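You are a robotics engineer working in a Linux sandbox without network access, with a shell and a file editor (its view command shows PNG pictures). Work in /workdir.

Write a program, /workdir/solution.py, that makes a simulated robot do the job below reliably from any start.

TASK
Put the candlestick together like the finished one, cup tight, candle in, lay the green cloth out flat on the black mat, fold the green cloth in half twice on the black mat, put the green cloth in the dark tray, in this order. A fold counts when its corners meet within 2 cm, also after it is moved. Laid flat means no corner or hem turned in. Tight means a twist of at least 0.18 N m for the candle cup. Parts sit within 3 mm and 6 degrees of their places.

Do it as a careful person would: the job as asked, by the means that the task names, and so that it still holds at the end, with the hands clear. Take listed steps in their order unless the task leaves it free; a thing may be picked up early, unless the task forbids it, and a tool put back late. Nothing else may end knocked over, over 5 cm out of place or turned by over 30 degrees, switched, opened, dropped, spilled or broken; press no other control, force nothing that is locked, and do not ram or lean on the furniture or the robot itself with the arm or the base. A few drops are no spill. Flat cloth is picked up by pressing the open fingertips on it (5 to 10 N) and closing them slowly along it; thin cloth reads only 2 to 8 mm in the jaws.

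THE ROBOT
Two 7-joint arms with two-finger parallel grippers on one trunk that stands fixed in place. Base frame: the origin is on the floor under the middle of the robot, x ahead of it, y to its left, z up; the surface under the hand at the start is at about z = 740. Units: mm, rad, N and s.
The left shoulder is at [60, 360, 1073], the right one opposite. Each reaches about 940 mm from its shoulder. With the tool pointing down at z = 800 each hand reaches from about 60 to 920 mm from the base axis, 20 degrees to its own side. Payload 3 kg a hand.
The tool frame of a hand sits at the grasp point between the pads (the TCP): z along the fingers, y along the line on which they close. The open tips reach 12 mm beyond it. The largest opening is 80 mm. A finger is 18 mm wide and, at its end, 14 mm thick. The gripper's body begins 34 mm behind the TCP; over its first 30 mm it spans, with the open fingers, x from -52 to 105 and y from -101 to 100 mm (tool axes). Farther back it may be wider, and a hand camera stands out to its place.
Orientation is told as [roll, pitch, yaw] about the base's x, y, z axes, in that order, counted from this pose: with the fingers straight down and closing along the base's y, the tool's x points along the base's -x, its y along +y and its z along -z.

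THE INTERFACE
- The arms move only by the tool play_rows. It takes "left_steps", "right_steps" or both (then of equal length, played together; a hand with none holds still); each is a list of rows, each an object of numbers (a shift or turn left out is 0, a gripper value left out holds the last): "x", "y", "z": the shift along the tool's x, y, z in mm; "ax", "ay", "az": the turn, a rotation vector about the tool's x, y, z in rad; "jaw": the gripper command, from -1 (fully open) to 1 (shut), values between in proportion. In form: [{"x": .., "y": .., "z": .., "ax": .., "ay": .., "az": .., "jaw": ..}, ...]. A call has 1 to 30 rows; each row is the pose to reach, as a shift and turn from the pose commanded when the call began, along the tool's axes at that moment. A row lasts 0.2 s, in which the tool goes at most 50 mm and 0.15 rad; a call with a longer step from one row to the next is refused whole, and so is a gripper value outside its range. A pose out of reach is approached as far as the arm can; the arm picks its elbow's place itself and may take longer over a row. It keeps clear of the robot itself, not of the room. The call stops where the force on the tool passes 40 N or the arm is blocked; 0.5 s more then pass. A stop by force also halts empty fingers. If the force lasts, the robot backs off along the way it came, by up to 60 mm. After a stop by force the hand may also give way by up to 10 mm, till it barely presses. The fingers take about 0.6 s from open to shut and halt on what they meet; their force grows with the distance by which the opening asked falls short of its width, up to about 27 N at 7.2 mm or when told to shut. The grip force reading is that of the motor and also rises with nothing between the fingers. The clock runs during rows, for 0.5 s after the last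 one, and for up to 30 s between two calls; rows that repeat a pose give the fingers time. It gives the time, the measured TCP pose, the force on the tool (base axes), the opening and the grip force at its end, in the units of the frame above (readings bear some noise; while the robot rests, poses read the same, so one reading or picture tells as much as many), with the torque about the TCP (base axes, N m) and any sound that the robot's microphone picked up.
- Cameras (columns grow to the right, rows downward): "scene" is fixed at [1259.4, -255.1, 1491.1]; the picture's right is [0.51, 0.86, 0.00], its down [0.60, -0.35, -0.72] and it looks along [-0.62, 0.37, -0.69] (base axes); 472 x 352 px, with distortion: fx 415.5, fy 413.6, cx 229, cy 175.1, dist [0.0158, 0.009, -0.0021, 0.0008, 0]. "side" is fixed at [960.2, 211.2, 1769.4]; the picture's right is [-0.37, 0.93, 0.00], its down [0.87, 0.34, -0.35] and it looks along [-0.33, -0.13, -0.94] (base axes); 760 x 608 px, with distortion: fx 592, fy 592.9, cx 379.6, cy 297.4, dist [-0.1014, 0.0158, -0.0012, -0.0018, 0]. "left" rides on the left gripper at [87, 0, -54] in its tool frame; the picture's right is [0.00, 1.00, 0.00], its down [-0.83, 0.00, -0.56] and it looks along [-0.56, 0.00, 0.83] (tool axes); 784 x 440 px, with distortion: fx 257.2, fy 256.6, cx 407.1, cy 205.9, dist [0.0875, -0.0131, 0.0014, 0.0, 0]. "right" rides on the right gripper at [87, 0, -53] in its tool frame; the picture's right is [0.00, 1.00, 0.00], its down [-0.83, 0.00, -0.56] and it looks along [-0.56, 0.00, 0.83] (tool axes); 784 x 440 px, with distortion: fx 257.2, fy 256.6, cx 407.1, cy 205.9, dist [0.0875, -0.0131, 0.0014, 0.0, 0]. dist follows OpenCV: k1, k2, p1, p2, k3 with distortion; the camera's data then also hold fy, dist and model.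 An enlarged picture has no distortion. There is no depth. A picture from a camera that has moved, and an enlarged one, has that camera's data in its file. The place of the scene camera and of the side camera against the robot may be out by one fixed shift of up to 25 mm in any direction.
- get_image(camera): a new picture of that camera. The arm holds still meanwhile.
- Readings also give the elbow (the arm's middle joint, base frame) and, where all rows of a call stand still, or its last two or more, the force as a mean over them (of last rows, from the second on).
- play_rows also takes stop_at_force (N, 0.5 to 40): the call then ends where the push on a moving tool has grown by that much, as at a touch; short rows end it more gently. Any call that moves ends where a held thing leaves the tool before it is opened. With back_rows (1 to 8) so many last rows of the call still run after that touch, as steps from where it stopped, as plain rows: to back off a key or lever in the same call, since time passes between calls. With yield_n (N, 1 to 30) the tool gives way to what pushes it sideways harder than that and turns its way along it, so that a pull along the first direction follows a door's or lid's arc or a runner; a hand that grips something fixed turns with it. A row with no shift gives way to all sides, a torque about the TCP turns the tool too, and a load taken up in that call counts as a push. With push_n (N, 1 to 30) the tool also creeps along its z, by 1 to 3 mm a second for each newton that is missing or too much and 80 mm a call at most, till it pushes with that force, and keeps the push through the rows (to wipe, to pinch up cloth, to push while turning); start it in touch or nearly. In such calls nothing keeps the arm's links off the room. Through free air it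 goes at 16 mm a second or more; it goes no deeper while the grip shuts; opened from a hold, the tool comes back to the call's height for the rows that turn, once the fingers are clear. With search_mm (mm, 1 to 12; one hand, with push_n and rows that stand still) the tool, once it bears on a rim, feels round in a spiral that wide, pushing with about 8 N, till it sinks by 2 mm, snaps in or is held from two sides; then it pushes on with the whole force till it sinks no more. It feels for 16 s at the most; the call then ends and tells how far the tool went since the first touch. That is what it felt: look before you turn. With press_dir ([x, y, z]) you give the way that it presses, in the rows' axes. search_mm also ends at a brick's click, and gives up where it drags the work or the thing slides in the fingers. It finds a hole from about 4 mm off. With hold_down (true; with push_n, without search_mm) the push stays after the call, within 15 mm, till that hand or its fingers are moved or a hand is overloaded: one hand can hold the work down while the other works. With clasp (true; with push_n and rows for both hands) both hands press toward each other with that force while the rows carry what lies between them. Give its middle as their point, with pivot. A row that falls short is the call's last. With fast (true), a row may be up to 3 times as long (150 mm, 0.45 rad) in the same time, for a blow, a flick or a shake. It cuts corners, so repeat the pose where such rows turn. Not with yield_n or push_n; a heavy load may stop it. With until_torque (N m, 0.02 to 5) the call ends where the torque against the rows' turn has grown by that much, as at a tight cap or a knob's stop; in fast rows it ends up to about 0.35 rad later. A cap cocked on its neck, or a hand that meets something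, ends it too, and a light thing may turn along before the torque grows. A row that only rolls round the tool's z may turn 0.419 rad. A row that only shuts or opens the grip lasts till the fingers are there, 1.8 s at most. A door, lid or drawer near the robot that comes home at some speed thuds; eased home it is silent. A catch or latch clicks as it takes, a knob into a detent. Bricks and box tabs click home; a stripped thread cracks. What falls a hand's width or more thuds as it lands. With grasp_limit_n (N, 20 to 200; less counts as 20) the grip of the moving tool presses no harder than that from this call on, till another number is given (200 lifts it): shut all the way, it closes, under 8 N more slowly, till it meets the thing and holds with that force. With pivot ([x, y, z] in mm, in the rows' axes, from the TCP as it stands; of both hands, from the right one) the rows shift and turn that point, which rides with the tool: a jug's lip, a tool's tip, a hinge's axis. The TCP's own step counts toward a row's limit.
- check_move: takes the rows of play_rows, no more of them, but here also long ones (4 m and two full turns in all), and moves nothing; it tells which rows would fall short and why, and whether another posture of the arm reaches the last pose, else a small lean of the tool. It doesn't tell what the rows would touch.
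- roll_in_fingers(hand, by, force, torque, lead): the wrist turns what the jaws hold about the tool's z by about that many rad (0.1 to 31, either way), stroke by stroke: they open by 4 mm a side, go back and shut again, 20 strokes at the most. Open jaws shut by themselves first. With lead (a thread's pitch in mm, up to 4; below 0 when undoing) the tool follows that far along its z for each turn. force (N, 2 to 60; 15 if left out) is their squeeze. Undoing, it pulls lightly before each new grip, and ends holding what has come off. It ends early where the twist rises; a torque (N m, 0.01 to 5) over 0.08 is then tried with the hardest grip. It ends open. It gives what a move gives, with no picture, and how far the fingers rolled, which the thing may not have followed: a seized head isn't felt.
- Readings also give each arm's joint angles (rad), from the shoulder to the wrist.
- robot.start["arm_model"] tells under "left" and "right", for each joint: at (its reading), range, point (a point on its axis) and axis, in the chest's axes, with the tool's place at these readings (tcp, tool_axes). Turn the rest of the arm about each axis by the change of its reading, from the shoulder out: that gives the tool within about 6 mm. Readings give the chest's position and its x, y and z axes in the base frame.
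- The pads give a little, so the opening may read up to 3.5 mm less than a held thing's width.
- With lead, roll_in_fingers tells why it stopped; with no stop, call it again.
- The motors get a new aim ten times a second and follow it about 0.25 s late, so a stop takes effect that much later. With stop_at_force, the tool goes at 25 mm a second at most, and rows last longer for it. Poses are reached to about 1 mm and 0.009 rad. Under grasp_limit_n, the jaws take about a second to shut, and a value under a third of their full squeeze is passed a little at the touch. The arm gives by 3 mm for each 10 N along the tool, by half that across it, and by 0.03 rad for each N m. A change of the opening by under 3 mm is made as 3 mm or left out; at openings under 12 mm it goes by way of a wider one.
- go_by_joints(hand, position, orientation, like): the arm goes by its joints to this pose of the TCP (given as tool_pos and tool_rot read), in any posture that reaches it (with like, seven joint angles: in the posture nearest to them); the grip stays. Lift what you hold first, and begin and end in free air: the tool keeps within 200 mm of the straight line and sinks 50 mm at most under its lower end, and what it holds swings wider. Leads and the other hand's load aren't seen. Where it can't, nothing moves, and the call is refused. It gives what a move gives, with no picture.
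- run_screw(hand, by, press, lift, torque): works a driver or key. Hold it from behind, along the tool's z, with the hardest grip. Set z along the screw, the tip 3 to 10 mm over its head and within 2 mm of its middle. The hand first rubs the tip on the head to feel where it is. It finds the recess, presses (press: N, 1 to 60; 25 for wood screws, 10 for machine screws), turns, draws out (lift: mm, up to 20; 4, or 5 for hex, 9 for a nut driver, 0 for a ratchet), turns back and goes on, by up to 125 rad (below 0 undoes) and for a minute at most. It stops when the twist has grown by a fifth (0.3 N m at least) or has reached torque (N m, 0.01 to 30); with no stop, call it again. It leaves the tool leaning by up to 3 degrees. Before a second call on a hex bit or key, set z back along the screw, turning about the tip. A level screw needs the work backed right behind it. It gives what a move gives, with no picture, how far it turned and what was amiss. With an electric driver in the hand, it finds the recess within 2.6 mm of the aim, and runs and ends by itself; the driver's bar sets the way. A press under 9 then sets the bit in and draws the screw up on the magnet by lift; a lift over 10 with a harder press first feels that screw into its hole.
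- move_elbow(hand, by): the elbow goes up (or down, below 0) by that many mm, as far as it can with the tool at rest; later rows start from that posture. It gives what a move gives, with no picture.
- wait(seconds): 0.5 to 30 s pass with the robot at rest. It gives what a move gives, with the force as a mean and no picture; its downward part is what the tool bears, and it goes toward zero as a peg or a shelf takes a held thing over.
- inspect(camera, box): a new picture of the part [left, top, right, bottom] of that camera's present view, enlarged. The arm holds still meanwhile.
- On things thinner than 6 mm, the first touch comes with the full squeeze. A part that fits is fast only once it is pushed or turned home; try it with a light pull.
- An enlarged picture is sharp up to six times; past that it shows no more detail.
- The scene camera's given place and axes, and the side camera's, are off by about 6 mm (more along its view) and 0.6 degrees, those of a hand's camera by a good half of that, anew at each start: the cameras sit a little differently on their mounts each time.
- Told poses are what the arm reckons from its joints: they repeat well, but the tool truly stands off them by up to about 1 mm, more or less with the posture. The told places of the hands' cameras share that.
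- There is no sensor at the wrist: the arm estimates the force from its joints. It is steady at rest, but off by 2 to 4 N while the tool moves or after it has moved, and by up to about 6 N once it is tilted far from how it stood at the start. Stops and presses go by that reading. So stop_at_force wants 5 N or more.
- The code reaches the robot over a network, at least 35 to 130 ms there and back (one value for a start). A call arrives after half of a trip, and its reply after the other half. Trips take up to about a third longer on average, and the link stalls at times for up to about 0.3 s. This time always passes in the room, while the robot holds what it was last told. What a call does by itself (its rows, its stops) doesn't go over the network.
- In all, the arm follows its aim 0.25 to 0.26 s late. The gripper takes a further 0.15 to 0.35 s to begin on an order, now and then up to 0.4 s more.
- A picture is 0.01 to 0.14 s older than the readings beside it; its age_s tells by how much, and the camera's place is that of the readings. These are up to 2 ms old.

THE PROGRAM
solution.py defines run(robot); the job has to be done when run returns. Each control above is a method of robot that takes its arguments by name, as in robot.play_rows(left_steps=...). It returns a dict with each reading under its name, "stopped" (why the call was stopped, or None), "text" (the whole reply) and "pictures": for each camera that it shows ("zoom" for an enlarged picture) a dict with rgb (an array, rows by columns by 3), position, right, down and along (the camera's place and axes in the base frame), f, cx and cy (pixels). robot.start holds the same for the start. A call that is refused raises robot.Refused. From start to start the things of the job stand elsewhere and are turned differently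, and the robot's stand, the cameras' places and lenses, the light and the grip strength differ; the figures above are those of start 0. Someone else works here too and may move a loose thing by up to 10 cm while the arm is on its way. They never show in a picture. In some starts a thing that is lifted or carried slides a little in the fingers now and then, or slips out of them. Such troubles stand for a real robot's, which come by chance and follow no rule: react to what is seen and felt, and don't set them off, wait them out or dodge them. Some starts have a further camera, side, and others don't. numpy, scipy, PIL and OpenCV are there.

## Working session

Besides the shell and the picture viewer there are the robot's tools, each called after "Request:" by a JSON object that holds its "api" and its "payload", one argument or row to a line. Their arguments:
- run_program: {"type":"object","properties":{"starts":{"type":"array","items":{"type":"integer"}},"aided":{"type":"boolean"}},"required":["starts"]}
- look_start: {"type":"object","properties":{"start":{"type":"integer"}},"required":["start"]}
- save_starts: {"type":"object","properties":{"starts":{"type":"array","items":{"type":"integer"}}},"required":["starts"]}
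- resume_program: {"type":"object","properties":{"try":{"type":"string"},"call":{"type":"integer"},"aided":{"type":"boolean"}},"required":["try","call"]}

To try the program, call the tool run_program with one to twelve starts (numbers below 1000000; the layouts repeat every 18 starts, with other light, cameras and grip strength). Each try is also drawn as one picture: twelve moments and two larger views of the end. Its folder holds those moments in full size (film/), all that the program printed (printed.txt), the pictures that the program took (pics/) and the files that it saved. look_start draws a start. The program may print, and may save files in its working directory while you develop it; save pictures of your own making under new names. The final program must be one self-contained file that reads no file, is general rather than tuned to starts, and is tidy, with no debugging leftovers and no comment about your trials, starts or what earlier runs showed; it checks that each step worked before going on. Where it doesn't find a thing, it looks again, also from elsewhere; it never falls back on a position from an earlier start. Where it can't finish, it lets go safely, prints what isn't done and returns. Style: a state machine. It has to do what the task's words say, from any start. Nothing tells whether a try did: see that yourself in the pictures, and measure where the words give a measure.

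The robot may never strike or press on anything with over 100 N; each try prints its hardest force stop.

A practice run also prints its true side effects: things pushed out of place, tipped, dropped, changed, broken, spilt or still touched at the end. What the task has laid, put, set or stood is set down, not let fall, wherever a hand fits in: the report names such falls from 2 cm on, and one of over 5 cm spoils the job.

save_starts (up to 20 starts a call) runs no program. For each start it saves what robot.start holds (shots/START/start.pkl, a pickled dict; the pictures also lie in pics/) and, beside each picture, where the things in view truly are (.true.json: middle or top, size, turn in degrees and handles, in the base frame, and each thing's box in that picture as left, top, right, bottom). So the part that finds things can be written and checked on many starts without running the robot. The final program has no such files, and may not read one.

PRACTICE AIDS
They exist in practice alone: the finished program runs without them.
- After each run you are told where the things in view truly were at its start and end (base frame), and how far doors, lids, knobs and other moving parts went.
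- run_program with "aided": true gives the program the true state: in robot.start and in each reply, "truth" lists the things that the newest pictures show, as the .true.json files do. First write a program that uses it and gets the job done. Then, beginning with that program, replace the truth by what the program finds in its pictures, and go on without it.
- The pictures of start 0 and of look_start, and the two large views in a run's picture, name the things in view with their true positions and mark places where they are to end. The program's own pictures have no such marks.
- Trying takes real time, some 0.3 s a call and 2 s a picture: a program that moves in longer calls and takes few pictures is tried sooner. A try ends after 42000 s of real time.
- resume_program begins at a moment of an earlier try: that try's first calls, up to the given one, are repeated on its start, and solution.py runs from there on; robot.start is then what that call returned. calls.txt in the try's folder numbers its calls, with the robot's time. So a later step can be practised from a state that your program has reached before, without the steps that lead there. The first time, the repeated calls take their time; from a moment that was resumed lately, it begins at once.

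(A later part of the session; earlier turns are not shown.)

```bash
cd /workdir; cat src/70_cloth.py
```

```text
# ---------------------------------------------------------------------------------------------------------------
# The cloth
# ---------------------------------------------------------------------------------------------------------------

@dataclass
class Grip:
    """Where a hand pinches: one fingertip on the cloth, the other just outside its edge."""
    pose: Pose
    inward: np.ndarray
    opening: float
    cost: float
    inset: float = 0.0  # along the hem, from the tip that it stands for


class ClothWork:
    """Spreads, folds and puts away the cloth, judging each step by a picture from above."""

    OPENING = 44.0
    OUTSIDE = 5.0  # from the outer fingertip to the cloth's edge
    INSET = 14.0  # from the middle of the fingers to the edge beside them
    CORNER_INSET = 38.0  # the same at the cloth's own corners, which keep a curl if they are pinched
    PRESS = 7.0
    TUCK = 48.0  # a pinch at an edge takes up this much of the cloth
    FOLD_OPENING = 46.0
    FOLD_INSET = 26.0  # nearer to the hem, the pinch may catch a slanting wrinkle
    STOW_OPENING = 54.0
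    NIP_OPENING = 54.0
    NIP_HEIGHT = 4.0
    RIDGE_PLACES = (49.0, 22.0, -10.0, -45.0)  # from the strip's middle toward its fold
    ASTRIDE = {"left": (64.0, 0.1), "right": (-54.0, -0.5)}  # each hand's place, counted likewise, and its lean
    LAYING = ((-220.0, 138.0), (-168.0, 126.0), (-118.0, 104.0), (-70.0, 62.0), (-28.0, 25.0), (0.0, 18.0))

    def __init__(self, bench):
        self.bench, self.arms = bench, bench.arms
        self.let_go = []  # (place, corner likeness) of what the hands held last
        self.missed = []  # grips that closed on nothing
        self.areas = []
        self.turn_over = False  # whether the cloth has to be turned over before it is laid out again

    def seen_from(self, hand, middle, size=None):
        """The cloth in a picture from above a place, enlarged to a square of the given size; None if it does not show."""
        bench, z = self.bench, self.bench.mat_z + 4.0
        bench.park(*(other for other in HANDS if other != hand))
        bench.cruise(hand, bench.overhead(hand, middle - [15.0, 0.0], 400.0 if size else 470.0), width=80.0)
        view = self.arms.zoom(hand, at(middle, z) + size / 2 * SQUARE) if size else self.arms.look(hand)
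        return Shape.seen_in(view, z, middle)

    def look(self, hand, middle, size):
        """The cloth from above: enlarged if it lies where it is expected, else wherever wider views show it."""
        shape = self.seen_from(hand, middle, size)
        if shape and shape.whole:
            return shape
        for hand, middle in ((hand, (middle + shape.centre) / 2 - [10.0, 0.0] if shape else middle),
                             ("left", self.bench.tray.centre), ("right", self.bench.mat.centre - [100.0, 200.0])):
            if shape := self.seen_from(hand, middle):
                return shape
        raise Setback("the green cloth is not to be seen")

    # Pinching ----------------------------------------------------------------------------------------------------

    def grips_at(self, hand, middle, inward, opening):
        """The ways in which a hand can close along a direction at a place."""
        bench, grips = self.bench, []
        tips = middle + np.outer([-1, 1], inward) * (opening / 2 + 7.0)
        if not bench.grid.lookup(bench.top, tips, False).all():
            return grips
        ground = max(bench.spot(tip)[2] for tip in tips)
        for yaw in wrap(angle_of(inward) - math.pi / 2) + math.pi * np.arange(-2, 3):
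            outward = way(yaw) * math.copysign(1.0, way(yaw) @ way(heading(hand, middle)))
            for tilt in np.arange(0.0, 0.55, 0.05):
                pose = Pose(at(middle, ground + TIP), yaw, tilt * outward)
                if yaw_allowed(hand, pose) and reach_left(hand, pose) > 5.0:
                    pose = bench.resting(pose, opening, ground)
                    if all(bench.room_for(hand, pose, width) >= 5.0 for width in (opening, opening / 2, 0.0)):
                        again = sum(norm(old.pose.point - pose.point) < 35.0 and old.inward @ inward > 0.9
                                    for old in self.missed)
                        grips.append(Grip(pose, inward, opening, tilt + 0.5 * again))
                    break
        return grips

    def grips_on(self, hand, shape, tip):
        """Pinches at a tip.  They close along the threads, for a fold across them can leave a kink."""
        near = tip.point + self.INSET * math.sqrt(2) * tip.inward
        opening = self.OPENING + min(16.0, 8.0 * sum(norm(old.pose.point[:2] - near) < 50.0 for old in self.missed))
        inset = self.CORNER_INSET if tip.likeness > 0.45 else self.INSET
        grips = []
        for angle in shape.weave(near) + math.pi / 2 * np.arange(4):
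            inward = way(angle)
            if inward @ tip.inward > 0.4:
                start = near + (inset - self.INSET) * left_of(inward) * math.copysign(1.0, left_of(inward) @ tip.inward)
                edge = next((d for d in range(1, 36) if not shape.covers(start - d * inward)), 36)
                middle = start + (opening / 2 - edge - self.OUTSIDE) * inward
                if shape.covers(middle + (opening / 2 + 5.0) * inward):
                    grips += [dataclasses.replace(grip, inset=inset) for grip in self.grips_at(hand, middle, inward, opening)]
        return grips

    def approach(self, grips):
        """The way to the grips: one hand after the other at cruising height, then down together."""
        above = {hand: self.bench.aloft(hand, grip.pose.point, grip.pose.yaw) for hand, grip in grips.items()}
        down = {hand: [grip.pose.moved(UP * 80.0), grip.pose.moved(UP * 14.0)] for hand, grip in grips.items()}
        return above, down

    def can_reach(self, grips, then=()):
        above, down = self.approach(grips)
        arms, bench = self.arms, self.bench
        if len(grips) == 2:
            turned = bench.parking("left", above["left"].yaw)
            paths = {"left": [arms.aim["left"], turned, above["left"]], "right": [above["right"]] * 3}
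        elif "left" in grips:
            paths = {"left": [arms.aim["left"], above["left"]], "right": [bench.parking("right")] * 2}
            down["right"] = [bench.parking("right")] * 2
        else:
            paths = {"right": [above["right"]]}
        return arms.can_follow({hand: path + down[hand] + [poses[hand] for poses in then]
                                for hand, path in paths.items()})

    def pinch(self, grips, lift=25.0):
        arms, bench = self.arms, self.bench
        above, down = self.approach(grips)
        if "right" not in grips:
            bench.park("right")
        for hand in sorted(grips, reverse=True):
            bench.cruise(hand, above[hand], width=grips[hand].opening)
        if arms.follow(down) or arms.fell_short:
            raise Setback("the way down to the cloth was blocked")
        self.close_on(grips, lift)

    def close_on(self, grips, lift):
        """Press the open fingertips on the cloth, close them slowly along it and lift a little."""
        arms = self.arms
        arms.follow({hand: [grip.pose.moved(UP * 5.0)] for hand, grip in grips.items()}, step=10.0)
        shares = np.array([1.0, 1.0, 1.0, 1.0, 0.75, 0.5, 0.0])
        arms.play({hand: [arms.aim[hand]] * len(shares) for hand in grips},
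                  {hand: shares * grip.opening for hand, grip in grips.items()}, push_n=self.PRESS, grasp_limit_n=200.0)
        arms.jaws(0.0, *grips)
        arms.follow({hand: [arms.aim[hand].moved(UP * lift)] for hand in grips}, step=13.0)
        empty = [grip for hand, grip in grips.items() if not self.holds(hand)]
        if empty:
            self.missed += empty
            self.release(grips)
            raise Setback("the fingers closed on nothing")
        self.missed = []

    def holds(self, hand):
        return 0.4 < self.arms.width(hand) < 25.0

    def release(self, hands, z=None, hover=4.0, widest=56.0, stroke=None):
        """Set down what the hands hold, open them as far as there is room, maybe stroke away, and lift them off."""
        arms, bench = self.arms, self.bench
        z = bench.mat_z if z is None else z
        ends = {hand: bench.resting(arms.aim[hand], widest, z, hover) for hand in hands}
        opening = next((width for width in np.arange(widest, 16.0, -8.0)
                        if all(bench.room_for(hand, pose, width) >= 5.0 for hand, pose in ends.items())), 16.0)
        arms.follow({hand: [pose] for hand, pose in ends.items()}, step=12.0)
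        arms.jaws(opening, *hands)
        for hand in hands if stroke is not None else ():
            end = self.reaching(hand, ends[hand].point + stroke, ends[hand].yaw)
            ends[hand] = end.at_height(max(end.point[2], bench.resting(end, opening, z, hover).point[2]))
        arms.follow({hand: [end.moved(UP * up) for up in (0.0, 15.0, 55.0)] for hand, end in ends.items()}, step=15.0)
        bench.rise(*hands)

    def carry(self, paths, step=30.0):
        stopped = self.arms.follow(paths, step=step)
        if not all(self.holds(hand) for hand in paths):
            raise Setback("the cloth slipped out of the fingers")
        if stopped:
            stopped = self.arms.follow({hand: path[-1:] for hand, path in paths.items()}, step=step)
        if stopped or not all(self.holds(hand) for hand in paths):
            raise Setback("the hands were stopped while they carried the cloth")

    def reaching(self, hand, point, yaw):
        """The pose nearest to upright at a point, or as near to the point as the arm gets with the hand off the mat."""
        point = np.array(point, float)
        while (pose := within_reach(hand, point, yaw, most=0.95)) is None:
            point[0] -= 4.0
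        return pose.at_height(max(point[2], self.bench.resting(pose, 0.0, self.bench.mat_z + 3.0).point[2]))

    # Spreading ---------------------------------------------------------------------------------------------------

    def trail(self, hand):
        """Let the cloth hang from one hand, then draw it across the mat so that its lowest corner trails."""
        bench, here = self.bench, self.arms.aim[hand]
        ends = {"left": [(-175, -150), (65, 105)], "right": [(-165, 175), (25, -125)]}[hand]
        start, end = bench.mat.centre + np.array(ends, float)
        low, high = np.array(YAW_RANGE[hand]) + sorted((heading(hand, start), heading(hand, end)), reverse=True)
        yaw = float(np.clip(here.yaw, low, high))
        way_points = [at(here.point, bench.mat_z + 220.0), at(start, bench.mat_z + 400.0)]
        self.carry({hand: [self.reaching(hand, point, yaw) for point in way_points]}, 44.0)
        way_points = [at(start + 0.25 * (end - start), bench.mat_z + 340.0), at(end, bench.mat_z + 40.0)]
        self.carry({hand: [self.reaching(hand, point, yaw) for point in way_points]})
        self.release([hand], hover=10.0)
        return end

    def shake_out(self, shape, tips):
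        """With one hand: from a true corner if one shows, else from the tip that hung lowest, else from the middle."""
        self.areas, self.turn_over = [], False
        origin = self.let_go[0][0] if self.let_go else shape.centre
        reach = max((norm(tip.point - origin) for tip in tips), default=0.0)
        choices = [(grip.cost - 1.5 * max(tip.likeness - 0.4, 0) - norm(tip.point - origin) / reach
                    + (0.3 if hand == "right" else 0.0) + 0.02 * abs(grip.pose.yaw - self.arms.aim[hand].yaw),
                    hand, grip, tip) for tip in tips for hand in HANDS for grip in self.grips_on(hand, shape, tip)]
        free = self.bench.grid.lookup(self.bench.top & (self.bench.padded[2][1] < 0), shape.grid.xy, False)
        depth = ndimage.distance_transform_edt(shape.mask & free)
        middle = shape.grid.xy[np.unravel_index(np.argmax(depth), depth.shape)]
        choices += [(0.2 + grip.cost, hand, grip, Tip(middle, way(0.0), np.eye(2), 0.0)) for hand in HANDS for turn in (0, 1)
                    for grip in self.grips_at(hand, middle, way(shape.weave(middle) + turn * math.pi / 2), 64.0)]
        for _, hand, grip, tip in sorted(choices, key=lambda choice: choice[0])[:10]:
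            if self.can_reach({hand: grip}):
                self.pinch({hand: grip})
                self.let_go = [(self.trail(hand), tip.likeness)]
                return
        raise Setback("no part of the cloth can be pinched")

    def line(self, x, height, span, yaws):
        """Both hands side by side over the mat."""
        middle = self.bench.mat.centre[1] - 12.0 + max(0.0, span - 290.0) / 4
        poses = {hand: self.reaching(hand, (x, middle + side * span / 2, self.bench.mat_z + height), yaws[hand])
                 for hand, side in zip(HANDS, (1, -1))}
        x = min(pose.point[0] for pose in poses.values())
        return {hand: self.reaching(hand, (x, *pose.point[1:]), pose.yaw) for hand, pose in poses.items()}

    def carry_both(self, lines, step=30.0):
        self.carry({hand: [poses[hand] for poses in lines] for hand in HANDS}, step)

    def hanging(self, grips):
        """The yaws and the span with which both hands first hold up the cloth."""
        across = (grips["left"].pose.point - grips["right"].pose.point)[:2]
        turn = wrap(math.pi / 2 - angle_of(across))
        return {hand: grip.pose.yaw + turn for hand, grip in grips.items()}, norm(across) - 8.0

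    def pair_up(self, shape, pairs):
        """Grips for both hands on the best pair of tips that they can take together; the pairs come with a cost."""
        options = functools.cache(lambda hand, k: self.grips_on(hand, shape, tips[k]))
        tips = [tip for _, left, right in pairs for tip in (left, right)]
        number = {id(tip): k for k, tip in enumerate(tips)}
        choices = []
        for cost, left, right in sorted(pairs, key=lambda pair: pair[0])[:14]:
            across = unit(left.point - right.point)
            for both in itertools.product(options("left", number[id(left)]), options("right", number[id(right)])):
                askew = sum(0.01 * grip.inset * abs(grip.inward @ across) - 0.05 * side * grip.pose.axes[:2, 0] @ across
                            for grip, side in zip(both, (1, -1)))
                choices.append((cost + askew + both[0].cost + both[1].cost, dict(zip(HANDS, both)), (left, right)))
        asked = 0
        for _, grips, chosen in sorted(choices, key=lambda choice: choice[0]):
            yaws, span = self.hanging(grips)
            lines = [self.line(self.bench.mat.centre[0] + x, 330.0, span, yaws) for x in (-150.0, 60.0)]
            opening = max(grip.opening for grip in grips.values())
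            if (all(yaw_allowed(hand, pose) for poses in lines for hand, pose in poses.items())
                    and gap_between_hands({hand: grip.pose for hand, grip in grips.items()}, opening) > 18.0
                    and gap_between_hands(lines[0], 0.0) > 18.0):
                if self.can_reach(grips, lines[:1]):
                    return grips, chosen
                asked += 1
                if asked > 10:
                    break
        return None, None

    def stretch(self, x, due, yaws):
        """Move the hands apart till the cloth between them is taut.  Tells the span that leaves it just slack."""
        arms = self.arms

        def span():
            return arms.pose("left").point[1] - arms.pose("right").point[1]

        before = span()
        for _ in range(2):
            stopped = arms.follow({hand: [pose] for hand, pose in self.line(x, 330.0, due + 78.0, yaws).items()},
                                  step=5.0, stop_at_force=5.0)
            if not all(self.holds(hand) for hand in HANDS):
                raise Setback("the cloth slipped out of the fingers")
            if not stopped or span() > min(before + 8.0, due - 10.0):
                break
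        return span() - 6.0 * bool(stopped)

    @property
    def before_table(self):
        return self.bench.mat.corners()[:, 0].min() - 80.0

    def spread(self, grips, tips):
        """Hold the cloth up with both hands, stretch it and lay it down.

        Two corners of one hem are laid down toward the robot, which leaves the cloth flat.  Anything else is drawn
        in over the table's edge, which strokes out the corners that hang free and leaves them within reach."""
        arms, bench = self.arms, self.bench
        middle, out = bench.mat.centre[0], self.before_table
        self.pinch(grips)
        yaws, span = self.hanging(grips)
        lifted = {hand: self.reaching(hand, at(grip.pose.point, bench.mat_z + 170.0), grip.pose.yaw)
                  for hand, grip in grips.items()}
        self.carry_both([lifted, self.line(middle - 100.0, 330.0, span, yaws)], 40.0)
        due = CLOTH_SIDE - sum(grip.inset for grip in grips.values())
        span = self.stretch(middle - 100.0, due, yaws)
        hem = min(tip.likeness for tip in tips) > 0.45 and abs(span - due) < 20.0
        self.turn_over = hem and not self.turn_over
        near = bench.mat.corners()[[0, 3], 0].max() + 14.0
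        if self.turn_over:
            end = near + self.TUCK
            self.carry_both([self.line(end + 295.0, 290.0, span, yaws)], 30.0)
            stops = ((265, 245), (205, 205), (50, 62), (0, 24))
            self.carry_both([self.line(end + x, height, span, yaws) for x, height in stops], 35.0)
            self.release(HANDS, widest=40.0, hover=5.0, stroke=(-45.0, 0.0, 2.0))
        else:
            end = near + CLOTH_SIDE - self.TUCK + 22.0
            self.carry_both([self.line(out, 330.0, span, yaws)], 30.0)
            stops = ((out, 120), (out + 90, 80), (end - 40, 40), (end, 26))
            self.carry_both([self.line(x, height, span, yaws) for x, height in stops], 35.0)
            self.release(HANDS, widest=32.0, hover=6.0, stroke=(45.0, 0.0, 2.0))
        self.let_go = [(arms.aim[hand].point[:2], tip.likeness) for hand, tip in zip(HANDS, tips)]

    def pairs(self, shape, tips):
        """Pairs of places to hold the cloth up by, with their costs: the best are the two ends of one hem."""
        def worth(tip):
            return max([tip.likeness] + [0.75 * was for place, was in self.let_go if norm(place - tip.point) < 70.0])

        def along_side(tip, other):
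            return float((tip.sides @ unit(other.point - tip.point)).max() > 0.95) * min(1.0, worth(tip) + 0.3)

        couples = [(-worth(one) - worth(other), one, other) for one, other in itertools.combinations(tips, 2)]
        couples += [(-1.2 * tip.likeness, tip, end) for tip in tips if tip.likeness > 0.6 for end in shape.hem_ends(tip)]
        pairs = []
        for cost, one, other in couples:
            length = norm(one.point - other.point)
            cost += max(0.0, CLOTH_SIDE - length) / 250.0 + 0.8 * (length > CLOTH_SIDE + 35.0)
            cost -= 0.25 * (along_side(one, other) + along_side(other, one))
            for left, right in ((one, other), (other, one)):
                across = unit(left.point - right.point)
                if length > 150.0 and across[1] > -0.25:
                    pairs.append((cost + 0.15 * (1 - across[1]), left, right))
        return pairs

    def open_further(self, shape):
        """One step toward a flat cloth.  A folded side hem would stay folded between two hands."""
        tips = shape.tips()
        share = shape.area / CLOTH_SIDE ** 2
        self.areas.append(share)
        stalled = len(self.areas) > 3 and max(self.areas[-3:]) < min(0.92, max(self.areas[:-3]) + 0.03)
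        frame = Rectangle.around(shape.outline)
        side_folded = 0.7 < share < 0.92 and frame.size[1] < CLOTH_SIDE - 20.0 and shape.area > 0.92 * frame.size.prod()
        if share > 0.27 and not stalled and not side_folded:
            grips, chosen = self.pair_up(shape, self.pairs(shape, tips))
            if grips:
                return self.spread(grips, chosen)
        self.shake_out(shape, tips)

    def smooth(self, shape, corners, layers):
        """Stroke these corners outward with shut fingers and press them down, for they keep a curl otherwise."""
        arms, bench = self.arms, self.bench
        points = shape.meeting_points()[0][corners]
        for hand, side in (("right", -1), ("left", 1)):
            mine = points[side * (points[:, 1] - bench.mat.centre[1] + 70.0) > 0]
            for number, corner in enumerate(mine):
                inward, ground = unit(shape.centre - corner), bench.spot(corner)[2]
                end = self.reaching(hand, at(corner + 14.0 * inward, ground + TIP), heading(hand, corner) - side * 3.0)
                end = bench.resting(end.moved(at(-TIP * end.lean, 0.0)), 0.0, ground, 3.0 + 2.0 * layers)
                start = end.moved(at(45.0 * inward, 0.0))
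                if number == 0:
                    bench.park(*(other for other in HANDS if other != hand))
                    bench.cruise(hand, bench.aloft(hand, start.point, start.yaw), width=0.0)
                if min(bench.room_for(hand, pose, 0.0) for pose in (start, end)) >= 4.0:
                    if (arms.move(hand, start.moved(UP * 45.0)) or arms.move(hand, start, end, step=12.0)
                            or arms.play({hand: [arms.aim[hand]] * 4}, push_n=self.PRESS)):
                        raise Setback("the way to a corner of the cloth was blocked")
                    arms.move(hand, end.moved(UP * 45.0), step=25.0)

    def put_down(self):
        """After a setback: whatever a hand still holds is laid on the mat."""
        holding = [hand for hand in HANDS if self.holds(hand)]
        high = [hand for hand in holding if self.arms.aim[hand].point[2] > self.bench.mat_z + 70.0]
        if len(holding) == 1 and high:
            self.bench.park(*(hand for hand in HANDS if hand not in holding))
            self.let_go = [(self.trail(holding[0]), 0.0)]
        elif holding:
            self.release(holding, hover=15.0)

    # Folding -----------------------------------------------------------------------------------------------------

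    def draw_in(self, yaws, places, end):
        """Lift the cloth so that it hangs free, and draw it straight in over the table's edge.

        A curve would drag the lower layer aside."""
        z, aim, out = self.bench.mat_z, self.arms.aim, self.before_table
        self.carry({hand: [self.reaching(hand, at(aim[hand].point, z + 185.0), aim[hand].yaw)] for hand in HANDS}, 25.0)
        for leg, step in ((((out, 185),), 30.0), (((out, 75), (out + 90, 55), (end, 30)), 20.0)):
            self.carry({hand: [self.reaching(hand, (x, places[hand], z + height), yaws[hand]) for x, height in leg]
                        for hand in HANDS}, step)

    def fold_first(self, shape):
        """Both hands take the middles of the side hems."""
        near_right, far_right, far_left, near_left = shape.corners()
        middles = {"left": (near_left + far_left) / 2, "right": (near_right + far_right) / 2}
        across = unit(middles["left"] - middles["right"])
        options = []
        for hand, side in zip(HANDS, (1, -1)):
            edge = next(d for d in range(-25, 100) if shape.covers(middles[hand] - side * d * across))
            middle = middles[hand] - side * (edge + self.FOLD_INSET) * across
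            options.append(sorted(self.grips_at(hand, middle, left_of(across), self.FOLD_OPENING),
                                  key=lambda grip: abs(grip.pose.yaw + side * math.pi / 2)))
        for both in itertools.product(*options):
            grips = dict(zip(HANDS, both))
            if self.can_reach(grips):
                self.pinch(grips)
                yaws, span = self.hanging(grips)
                x, y = self.bench.mat.centre - [22.0, 5.0]
                self.draw_in(yaws, {"left": y + span / 2 + 4.0, "right": y - span / 2 - 4.0}, x)
                return self.release(HANDS, hover=15.0, widest=32.0)
        raise Setback("the side hems cannot be pinched")

    def left_grip(self, middle, inward, opening):
        grips = self.grips_at("left", middle, inward, opening)
        for grip in sorted(grips, key=lambda grip: grip.cost + abs(grip.pose.yaw)):
            if self.can_reach({"left": grip}):
                return grip
        raise Setback("the folded cloth cannot be pinched")

    def across_strip(self, middle, away, place, lean, height):
        """A pose on the line that halves the strip, with the hand's camera on the side that it leans to."""
        pose = Pose(at(middle + place * away, 0.0), angle_of(away) - math.pi * (lean >= 0.0), -lean * away)
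        return self.bench.resting(pose, 0.0, self.bench.mat_z, height)

    def astride(self, middle, away, height):
        """Both hands on that line, the left one beyond the right one; they lean apart to have room."""
        return {hand: self.across_strip(middle, away, *self.ASTRIDE[hand], height) for hand in HANDS}

    def nip(self, hand, pose):
        """Take a ridge that stands already, without rubbing on the upper layer."""
        arms = self.arms
        if arms.move(hand, pose.moved(UP * 10.0), step=25.0) or arms.fell_short or arms.move(hand, pose, step=6.0):
            raise Setback("the way down to the cloth was blocked")
        shares = np.array([1.0, 0.75, 0.5, 0.25, 0.0])
        arms.play({hand: [pose] * len(shares)}, {hand: shares * self.NIP_OPENING})
        arms.jaws(0.0, hand)
        if not self.holds(hand):
            raise Setback("the fingers closed on nothing")

    def raise_ridge(self, middle, away):
        """On the strip's open side a pinch would raise the upper layer alone.  So the left hand raises a ridge where
        the layers are joined and works it across."""
        first, *others = self.RIDGE_PLACES
        grip = Grip(self.across_strip(middle, away, first, 0.0, 0.0), left_of(away), self.FOLD_OPENING, 0.0)
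        self.pinch({"left": grip}, 10.0)
        for place in others:
            self.arms.jaws(self.NIP_OPENING, "left")
            self.nip("left", self.across_strip(middle, away, place, 0.0, self.NIP_HEIGHT))
            self.carry({"left": [self.arms.aim["left"].moved(UP * 6.0)]}, 6.0)
        self.arms.jaws(self.NIP_OPENING, "left")

    def fold_second(self, shape):
        """Both hands hold the strip up by its middle and lay it down with the fold toward the tray."""
        arms, bench = self.arms, self.bench
        corners = np.array(shape.corners())
        middle, away = corners.mean(0), unit(corners[[1, 2]].sum(0) - corners[[0, 3]].sum(0))
        self.raise_ridge(middle, away)
        ends = self.astride(middle, away, self.NIP_HEIGHT)
        self.nip("left", ends["left"])
        beside = ends["right"].moved([0.0, -170.0, 0.0])
        bench.cruise("right", beside.at_height(bench.table_z + bench.CRUISE), width=self.NIP_OPENING)
        arms.move("right", beside.moved(UP * 110.0), ends["right"].moved(UP * 60.0))
        self.nip("right", ends["right"])
        end = bench.mat.centre + [-94.0, 90.0]
        while reach_left("right", self.astride(end, way(0.0), 15.0)["right"]) < 12.0:
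            end[1] -= 5.0
        lines = [self.astride(end + [0.0, along], way(0.0), height) for along, height in self.LAYING]
        self.carry_both([self.astride(middle, away, 165.0)], 25.0)
        self.carry_both([{hand: pose.moved(UP * 20.0) for hand, pose in lines[0].items()}], 25.0)
        self.carry_both(lines, 20.0)
        self.release(HANDS, hover=15.0, widest=32.0)

    def stow(self, shape):
        """The left hand takes the packet by its last fold and draws it over the rim into the tray."""
        bench, tray = self.bench, self.bench.tray
        _, _, far, near = shape.corners()
        inward = left_of(unit(near - far))
        grip = self.left_grip((far + near) / 2 + (self.STOW_OPENING / 2 - self.OUTSIDE) * inward, inward, self.STOW_OPENING)
        self.pinch({"left": grip})
        yaw = grip.pose.yaw + wrap(angle_of(-tray.axes[1]) - angle_of(inward))
        rim = -tray.size[1] / 2
        end = rim + 30.0 + CLOTH_SIDE / 2 - self.TUCK
        for stops in (((rim - 25.0, 62.0), (rim + 45.0, 62.0)), ((end - 20.0, 45.0), (end, 34.0))):
            self.carry({"left": [self.reaching("left", at(tray.place([0.0, along]), bench.mat_z + height), yaw)
                                 for along, height in stops]}, 15.0)
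        self.release(["left"], z=bench.table_z + TRAY_FLOOR, hover=16.0, widest=24.0, stroke=at(20.0 * tray.axes[1], 10.0))
```

```bash
cd /workdir; cat src/00_head.py src/20_arms.py src/50_bench.py
```

```text
"""Put a candlestick together, then spread, fold and put away a cloth.

Lengths are in mm, angles in rad, all in the robot's base frame.  The file holds, in this order: poses and
cameras, the arms, seeing the table, keeping clear of things, the candlestick, the cloth, and the state machine.
"""
import collections
import contextlib
import dataclasses
import enum
import functools
import itertools
import math
from dataclasses import dataclass

import cv2
import numpy as np
from scipy import ndimage
from scipy.optimize import least_squares, linear_sum_assignment
from scipy.spatial import ConvexHull, KDTree
from scipy.spatial.transform import Rotation
from scipy.stats import siegelslopes

HANDS = ("left", "right")
SHOULDER = {"left": np.array([60.0, 360.0, 1073.0]), "right": np.array([60.0, -360.0, 1073.0])}
YAW_RANGE = {"left": (-3.35, 1.80), "right": (-1.80, 3.35)}  # about the way from the shoulder to the hand
ARM_SPAN = 719.0  # shoulder to wrist, stretched out
UPPER_ARM, FOREARM = 327.0, 393.0
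WRIST_BACK, WRIST_ASIDE = 207.0, 88.0  # the wrist joint, from the TCP
TIP = 12.0  # the fingertips reach this far beyond the TCP
TABLE_GUESS = 740.0
MAT_THICKNESS = 2.0
TRAY_RIM, TRAY_FLOOR = 25.0, 5.0
CLOTH_SIDE, STRIPE_PITCH, STRIPE_WIDTH = 292.0, 48.7, 9.5
UP = np.array([0.0, 0.0, 1.0])
SQUARE = np.array([[-1.0, -1.0, 0.0], [1.0, -1.0, 0.0], [1.0, 1.0, 0.0], [-1.0, 1.0, 0.0]])
FINGERS_DOWN = np.diag([-1.0, 1.0, -1.0])


class Setback(Exception):
    """A step did not work; the state machine looks again and tries anew."""


# ---------------------------------------------------------------------------------------------------------------
# The arms
# ---------------------------------------------------------------------------------------------------------------

class Arms:
    """Moves the hands through poses given in the base frame, and takes pictures."""

    ROWS_PER_CALL = 30
    TURN_PER_ROW = 0.135
    ROLL_PER_ROW = 0.38

    def __init__(self, robot):
        self.robot = robot
        self.reading = robot.start
        self.fell_short = False
        self.camera_error = {hand: np.zeros(6) for hand in HANDS}
        self.aim = {hand: self.pose(hand) for hand in HANDS}
        self.unsure = dict.fromkeys(HANDS, False)

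    def pose(self, hand):
        """The measured pose; the last joint tells how far the wrist is wound up."""
        point = self.reading[hand + "_tool_pos"]
        axes = Rotation.from_euler("xyz", self.reading[hand + "_tool_rot"]).as_matrix() @ FINGERS_DOWN
        wound = self.reading[hand + "_joint angles"][6]
        return Pose.from_axes(point, axes, heading(hand, point) + (wound if hand == "left" else -wound))

    def width(self, hand):
        return self.reading[hand + "_width"]

    def force(self, hand):
        return np.array(self.reading[hand + "_ft_force"], float)

    def twist(self, hand):
        return self.reading[hand + "_torque"][2]

    def row(self, hand, pose, width):
        start = self.aim[hand]
        shift = start.axes.T @ (pose.point - start.point)
        turn = Rotation.from_matrix(start.axes.T @ pose.axes).as_rotvec()
        if norm(pose.lean - start.lean) < 1e-9:
            turn = np.array([0.0, 0.0, start.yaw - pose.yaw])
        elif abs(pose.yaw - start.yaw) > math.pi:
            turn *= 1 - 2 * math.pi / norm(turn)
        row = dict(zip(("x", "y", "z", "ax", "ay", "az"), map(float, np.r_[shift, turn])))
        if width is not None:
            row["jaw"] = float(np.clip(1 - width / 40, -1, 1))
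        return row

    def play(self, poses, widths=None, **options):
        """One call: for each hand a list of poses, one to a row, and maybe one of openings.  Tells why it stopped."""
        steps = {hand + "_steps": [self.row(hand, pose, widths[hand][i] if widths else None)
                                   for i, pose in enumerate(rows)] for hand, rows in poses.items()}
        before = dict(self.aim)
        self.reading = self.robot.play_rows(**steps, **options)
        stopped = self.reading["stopped"]
        self.fell_short = "out of reach" in self.reading["text"]
        for hand, rows in poses.items():
            self.track_aim(hand, [before[hand]] + rows, stopped, "push_n" in options)
        return stopped

    def track_aim(self, hand, rows, stopped, pushed):
        """Rows count from the commanded pose, which is not told: follow it from the rows and the readings.

        A push leaves it deeper than the hand is; by how much shows after the next move through free air."""
        measured = self.pose(hand)
        free = norm(self.force(hand)) < 7.0
        if stopped or pushed or self.fell_short:
            self.aim[hand], self.unsure[hand] = measured, pushed and not stopped
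        elif self.unsure[hand] and free and norm(rows[-1].point - rows[0].point) > 10.0:
            self.aim[hand], self.unsure[hand] = measured, False
        else:
            astray = norm(measured.point - rows[-1].point) > 4.0 or rows[-1].angle_to(measured) > 0.05
            self.aim[hand] = rows[-1].blend(measured, free * (0.6 if astray else 0.25))

    def follow(self, paths, step=40.0, width=None, rest=0, **options):
        """Go through waypoints, both hands in step.  Tells why it stopped, or None."""
        rows = {hand: [] for hand in paths}
        here = {hand: self.aim[hand] for hand in paths}
        for leg in zip(*paths.values()):
            goals = dict(zip(paths, leg))
            count = max(self.rows_needed(here[hand], goals[hand], step) for hand in paths)
            for hand in paths:
                rows[hand] += [here[hand].blend(goals[hand], (i + 1) / count) for i in range(count)]
            here = goals
        rows = {hand: poses + poses[-1:] * rest for hand, poses in rows.items()}
        total = len(next(iter(rows.values())))
        first = 0
        while first < total:
            last = self.end_of_call(rows, first, total)
            part = {hand: poses[first:last] for hand, poses in rows.items()}
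            widths = None if width is None else {hand: [width] * (last - first) for hand in paths}
            if any(self.rows_needed(self.aim[hand], part[hand][0], 46.0, 0.148) > 1 for hand in paths):
                stopped = self.follow({hand: part[hand][:1] for hand in paths}, min(step, 30.0), width, **options)
                last = first + 1
            else:
                stopped = self.play(part, widths, **options)
            if stopped:
                return stopped
            first = last
        return None

    def rows_needed(self, start, goal, step, turn=TURN_PER_ROW):
        only_rolls = norm(goal.point - start.point) < 1e-6 and norm(goal.lean - start.lean) < 1e-9
        turns = start.angle_to(goal) / (self.ROLL_PER_ROW + 1e-6 if only_rolls else turn)
        return max(1, math.ceil(max(norm(goal.point - start.point) / step, turns) - 1e-6))

    def end_of_call(self, rows, first, total):
        """A call takes 30 rows and well under half a turn."""
        last = first + 1
        while last < min(total, first + self.ROWS_PER_CALL) and all(
                self.aim[hand].angle_to(poses[last]) < 2.9 for hand, poses in rows.items()):
            last += 1
        return last

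    def can_follow(self, paths):
        """Whether the robot reckons that it can go through these waypoints."""
        rows = {hand: [] for hand in paths}
        here = {hand: self.aim[hand] for hand in paths}
        for leg in zip(*paths.values()):
            goals = dict(zip(paths, leg))
            count = max(self.rows_needed(here[hand], goals[hand], 600.0, 1.2) for hand in paths)
            for hand in paths:
                rows[hand] += [self.row(hand, here[hand].blend(goals[hand], (i + 1) / count), None)
                               for i in range(count)]
            here = goals
        try:
            reply = self.robot.check_move(**{hand + "_steps": steps for hand, steps in rows.items()})
        except self.robot.Refused:
            return False
        return "would fall short" not in reply["text"]

    def move(self, hand, *poses, **options):
        return self.follow({hand: poses}, **options)

    def roll(self, hand, angle, per_row=ROLL_PER_ROW, **options):
        """Turn a hand about its own axis, in one call."""
        count = max(1, math.ceil(abs(angle) / per_row))
        return self.play({hand: [self.aim[hand].turned(angle * (k + 1) / count) for k in range(count)]}, **options)

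    def centre(self, hand, offset, xy):
        """Bring a point that rides with the tool over a place, going by the readings."""
        for _ in range(3):
            miss = xy - self.pose(hand).place(offset)[:2]
            if norm(miss) > 0.45:
                self.move(hand, self.aim[hand].moved(at(0.85 * miss, 0.0)))

    def jaws(self, width, *hands, **options):
        """Open or shut the jaws; a call that ends early, as when soft things give, is repeated."""
        for _ in range(4):
            if not self.play({hand: [self.aim[hand]] for hand in hands}, {hand: [width] for hand in hands}, **options):
                return

    def wait(self, seconds):
        self.reading = self.robot.wait(seconds=seconds)

    def view(self, picture, camera):
        view = View(picture, camera).correct(self.camera_error[camera])
        for hand in HANDS:
            solids = hand_skin(4 * round(self.width(hand) / 4))
            for points in solids[:3] if hand == camera else solids:
                view.paint(view.hidden, self.pose(hand).place(points))
        margin = 2 * int(view.focal[0] / 60) + 1
        view.hidden = cv2.dilate(view.hidden, np.ones((margin, margin), np.uint8))
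        return view

    def look(self, camera):
        return self.view(self.robot.get_image(camera=camera)["pictures"][camera], camera)

    def lens(self, hand):
        """The hand's camera as it stands now, without a new picture."""
        start = self.robot.start
        view = View(start["pictures"][hand], hand)
        axes = Rotation.from_euler("xyz", start[hand + "_tool_rot"]).as_matrix() @ FINGERS_DOWN
        pose = self.pose(hand)
        view.told_position = pose.place(axes.T @ (view.told_position - start[hand + "_tool_pos"]))
        view.told_axes = pose.axes @ axes.T @ view.told_axes
        return view.correct(self.camera_error[hand])

    def zoom(self, hand, points):
        """An enlarged picture from the hand's camera that takes in these points."""
        lens = self.lens(hand)
        pixels = np.clip(lens.project(points).reshape(-1, 2), 0, lens.size)
        low, high = pixels.min(0), pixels.max(0)
        size = lens.size * np.clip(np.max((high - low) / lens.size), 1 / 6, 0.95)
        corner = np.clip((low + high - size) / 2, 0, lens.size - size)
        box = [int(v) for v in np.r_[corner, corner + size]]
        return self.view(self.robot.inspect(camera=hand, box=box)["pictures"]["zoom"], hand)


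# ---------------------------------------------------------------------------------------------------------------
# Keeping clear of things
# ---------------------------------------------------------------------------------------------------------------

def hand_points(pose, opening, solids=slice(None)):
    return pose.place(np.concatenate(hand_skin(4 * math.ceil(opening / 4))[solids]))


def forearm_points(hand, pose):
    """The underside of the wrist and of the forearm, with the elbow up."""
    wrist = wrist_of(hand, pose)
    span = min(norm(wrist - SHOULDER[hand]), ARM_SPAN)
    line = unit(wrist - SHOULDER[hand])
    along = (UPPER_ARM ** 2 - FOREARM ** 2 + span ** 2) / (2 * span)
    elbow = SHOULDER[hand] + along * line + math.sqrt(max(UPPER_ARM ** 2 - along ** 2, 0)) * unit(UP - line[2] * line)
    spine = np.r_[np.linspace(pose.point - WRIST_BACK * pose.axes[:, 2], wrist, 5), np.linspace(wrist, elbow, 16)]
    aside = at(left_of(unit(line[:2])), 0.0)
    rib = np.array([88.0 * math.cos(a) * aside - 64.0 * math.sin(a) * UP for a in np.linspace(0, math.pi, 11)])
    return (spine[:, None] + rib).reshape(-1, 3)


def gap_between_hands(poses, opening):
    left, right = (hand_points(poses[hand], opening)[::2] for hand in HANDS)
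    return min(float(KDTree(left).query(right, distance_upper_bound=60.0)[0].min()), 60.0)


class Bench:
    """What is known of the table, and how the hands get about above it."""

    CRUISE = 320.0  # over the table: above all that stands within reach

    def __init__(self, robot):
        self.arms = Arms(robot)
        self.table_z = TABLE_GUESS
        self.mat = self.tray = None
        self.grid = Grid((400, -750), (1150, 850), 5.0)
        self.top = np.ones(self.grid.shape, bool)  # where the table is
        self.heights = np.zeros(self.grid.shape)  # of the things that are not to be moved
        self.padded = []  # the same and the tray's rim, with ever wider margins
        self.standing = {}  # the job's things, each as upright cylinders: (place, radius, height)

    @property
    def mat_z(self):
        return self.table_z + MAT_THICKNESS

    def spot(self, place):
        """The point of the table top, the mat or the tray's floor at a place."""
        if self.tray.outside(place) < 0:
            return at(place, self.table_z + TRAY_FLOOR)
        return at(place, self.mat_z if self.mat.outside(place) < 0 else self.table_z)

    def room(self, points, ignore=()):
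        """The least distance from these points to the things on the table, up to 30 mm."""
        height = points[:, 2] - self.table_z
        least = 30.0
        for margin, heights in self.padded:
            if np.any(height < self.grid.lookup(heights, points, -99.0)):
                least = margin - 5.0
                break
        for name, cylinders in self.standing.items():
            for place, radius, top in () if name in ignore else cylinders:
                aside, above = np.linalg.norm(points[:, :2] - place, axis=1) - radius, height - top
                distance = np.hypot(np.maximum(aside, 0), np.maximum(above, 0)) + np.minimum(np.maximum(aside, above), 0)
                least = min(least, float(distance.min()))
        return least

    def note_tray(self, tray):
        self.tray, outside = tray, tray.outside(self.grid.xy)
        heights = np.where((outside < 2.5) & (outside > -7.5), TRAY_RIM, self.heights)
        self.padded = [(margin, np.where(tall > 0, tall + margin, -99.0)) for margin in (0.0, 5.0, 10.0, 20.0, 30.0)
                       for tall in [cv2.dilate(heights, disc(margin / self.grid.cell))]]

    def room_for(self, hand, pose, opening, ignore=()):
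        return self.room(np.r_[hand_points(pose, opening), forearm_points(hand, pose)], ignore)

    def free_places(self, radius, wish, enough, ignore=()):
        """Places on the bare table for a round thing, best first: with enough room round it, and near a wish."""
        bare = self.top & (self.padded[0][1] < 0) & (self.mat.outside(self.grid.xy) > 0)
        room = (ndimage.distance_transform_edt(bare) - 0.5) * self.grid.cell
        for name, cylinders in self.standing.items():
            for place, wide, _ in () if name in ignore else cylinders:
                room = np.minimum(room, np.linalg.norm(self.grid.xy - place, axis=-1) - wide)
        places, room = self.grid.xy[room > radius + 4.0], room[room > radius + 4.0] - radius
        return places[np.argsort(0.05 * np.linalg.norm(places - wish, axis=1) - np.minimum(room, enough))]

    def resting(self, pose, opening, z, hover=0.0):
        """The pose raised or lowered till the fingertips hover over a plane, the rest of the hand clear of it."""
        tips = hand_points(pose, opening, slice(2))[:, 2].min() - z - hover
        body = hand_points(pose, opening, slice(2, None))[:, 2].min() - z - 6.0
        return pose.moved(-UP * min(tips, body))

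    def aloft(self, hand, point, yaw):
        pose = within_reach(hand, at(point, self.table_z + self.CRUISE), yaw, most=1.0)
        if pose is None:
            raise Setback("a place is out of reach")
        return pose

    def rise(self, *hands):
        """Straight up to cruising height."""
        low = [hand for hand in hands if self.arms.aim[hand].point[2] < self.table_z + self.CRUISE - 15.0]
        paths = {}
        for hand in low:
            here = self.arms.aim[hand]
            top = here.at_height(self.table_z + self.CRUISE)
            paths[hand] = [drawn_in(hand, here.blend(top, 0.4)), drawn_in(hand, top, 10.0)]
        if paths:
            self.arms.follow(paths, step=44.0)

    def parking(self, hand, yaw=None):
        side = 310.0 if hand == "left" else -390.0
        middle = 90.0 if self.mat is None else self.mat.centre[1]
        return Pose((530.0, middle + side, self.table_z + self.CRUISE), self.arms.aim[hand].yaw if yaw is None else yaw)

    def park(self, *hands):
        self.rise(*hands)
        away = [hand for hand in hands if norm(self.arms.aim[hand].point - self.parking(hand).point) > 20.0]
        paths = {}
        for hand in away:
            spot = self.parking(hand)
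            low, high = heading(hand, spot.point) + np.array(YAW_RANGE[hand])
            paths[hand] = [self.parking(hand, np.clip(spot.yaw, low, high))]
        if paths:
            self.arms.follow(paths, step=44.0)

    def cruise(self, hand, pose, **options):
        """Up, and across to a pose at cruising height; wide turns are made on the spot, where they go faster."""
        self.rise(hand)
        here = self.arms.aim[hand]
        turn = pose.yaw - here.yaw
        on_the_way = max(norm(pose.point - here.point) / 44.0 * Arms.TURN_PER_ROW - norm(pose.lean - here.lean), 0.3)
        first = here.turned(turn - math.copysign(on_the_way, turn))
        path = [first, pose] if abs(turn) > on_the_way + 0.5 and yaw_allowed(hand, first) else [pose]
        if self.arms.move(hand, *path, step=44.0, **options):
            raise Setback("the " + hand + " hand was stopped on its way")

    def overhead(self, hand, point, height=400.0):
        """The pose from which the hand's camera looks straight down on a point."""
        for lean in np.arange(0.4, 0.75, 0.05):
            pose = Pose(np.zeros(3), math.pi if hand == "right" else -math.pi, (lean, 0.0))
            pose = pose.to(at(point, self.table_z + height) - pose.place([87.0, 0.0, -54.0]))
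            if reach_left(hand, pose) > 8.0:
                return pose
        return self.overhead(hand, point - 20.0 * way(heading(hand, point)), height)

    def looks_from(self, hand, poses):
        self.park(*(other for other in HANDS if other != hand))
        views = []
        for pose in poses:
            self.cruise(hand, pose, width=80.0)
            views.append(self.arms.look(hand))
        return views

    def look_beside_mat(self, shift):
        """Views from all round of the table on the right of the mat."""
        middle = self.mat.centre + shift
        poses = [self.aloft("right", middle + offset, yaw) for offset, yaw in
                 (((-10, -150), -1.2), ((-130, -130), 0.0), ((-130, -360), 0.0), ((-90, -650), 1.4))]
        return self.looks_from("right", poses + [self.overhead("right", middle + [30, -310], 385.0)])

    def find_mat(self):
        views = [self.arms.look(hand) for hand in HANDS]
        for hand, yaw in itertools.product(HANDS, (0.0, -0.9, 0.9)):
            self.mat = find_mat(views, self.table_z)
            if self.mat:
                return views
            views += self.looks_from(hand, [self.parking(hand, yaw)])
        raise Setback("the black mat is not to be seen")

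    def touch_mat(self, views):
        """Feel the table's height, on a part of the mat that is in plain view."""
        arms, grid = self.arms, self.grid
        bare = seen_as(lambda view: black(view) & ~cloth_pixels(view), views, grid, self.mat_z)
        room = grid.cell * ndimage.distance_transform_edt(bare & (self.mat.outside(grid.xy) < 0))
        merit = np.minimum(room, 40.0) - 0.02 * np.linalg.norm(grid.xy - self.mat.place([-140.0, -40.0]), axis=-1)
        spot = grid.xy[np.unravel_index(np.argmax(merit), grid.shape)]
        touching = Pose(at(spot, self.mat_z + TIP), -1.1)
        self.cruise("right", self.aloft("right", spot, touching.yaw), width=0.0)
        arms.move("right", touching.moved(UP * 25.0))
        stopped = arms.move("right", touching.moved(-UP * 20.0), step=3.0, stop_at_force=8.0)
        felt = arms.pose("right").point[2] - TIP - MAT_THICKNESS
        self.rise("right")
        if not stopped:
            raise Setback("the table was not felt")
        self.table_z = felt

    def survey(self, shift):
        """Find the mat, the tray and all that stands about, and how the cameras sit.  Gives the parts' stances."""
        self.rise(*HANDS)
        views = self.find_mat()
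        middle = self.mat.centre + shift
        views += self.looks_from("left", [self.overhead("left", middle + [-15, 40]),
                                          self.aloft("left", middle + [-150, 300], 0.0)])
        self.park("left")
        self.touch_mat(views)
        beside = self.look_beside_mat(shift)
        views += beside + self.looks_from("right", [self.overhead("right", middle + [-15, -20]),
                                                    self.aloft("right", middle + [-20, -170], 1.57)])
        self.mat, self.arms.camera_error = fit_mat_and_cameras(views, self.mat, self.table_z)
        tray = find_tray(views, self.table_z)
        if tray is None:
            raise Setback("the dark tray is not to be seen")
        self.top, heights = map_table(views, self.mat, self.grid, self.table_z)
        parts = find_parts(beside, PARTS, self.table_z)
        for part, stance in parts.items():
            heights[np.linalg.norm(self.grid.xy - stance.place, axis=-1) < part.radius + 16.0] = 0.0
        heights[tray.outside(self.grid.xy) < 15.0] = 0.0
        self.heights = np.where(heights > 180.0, 280.0, heights)
        self.note_tray(tray)
        return parts

    def check_tray(self):
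        """See from where the left hand is whether the tray is still in its place, and follow it if not."""
        seen = find_tray([self.arms.look("left")], self.table_z)
        if seen is None or norm(seen.centre - self.tray.centre) > 15.0:
            above = self.overhead("left", (seen or self.tray).centre)
            self.note_tray(find_tray(self.looks_from("left", [above]), self.table_z) or self.tray)
```

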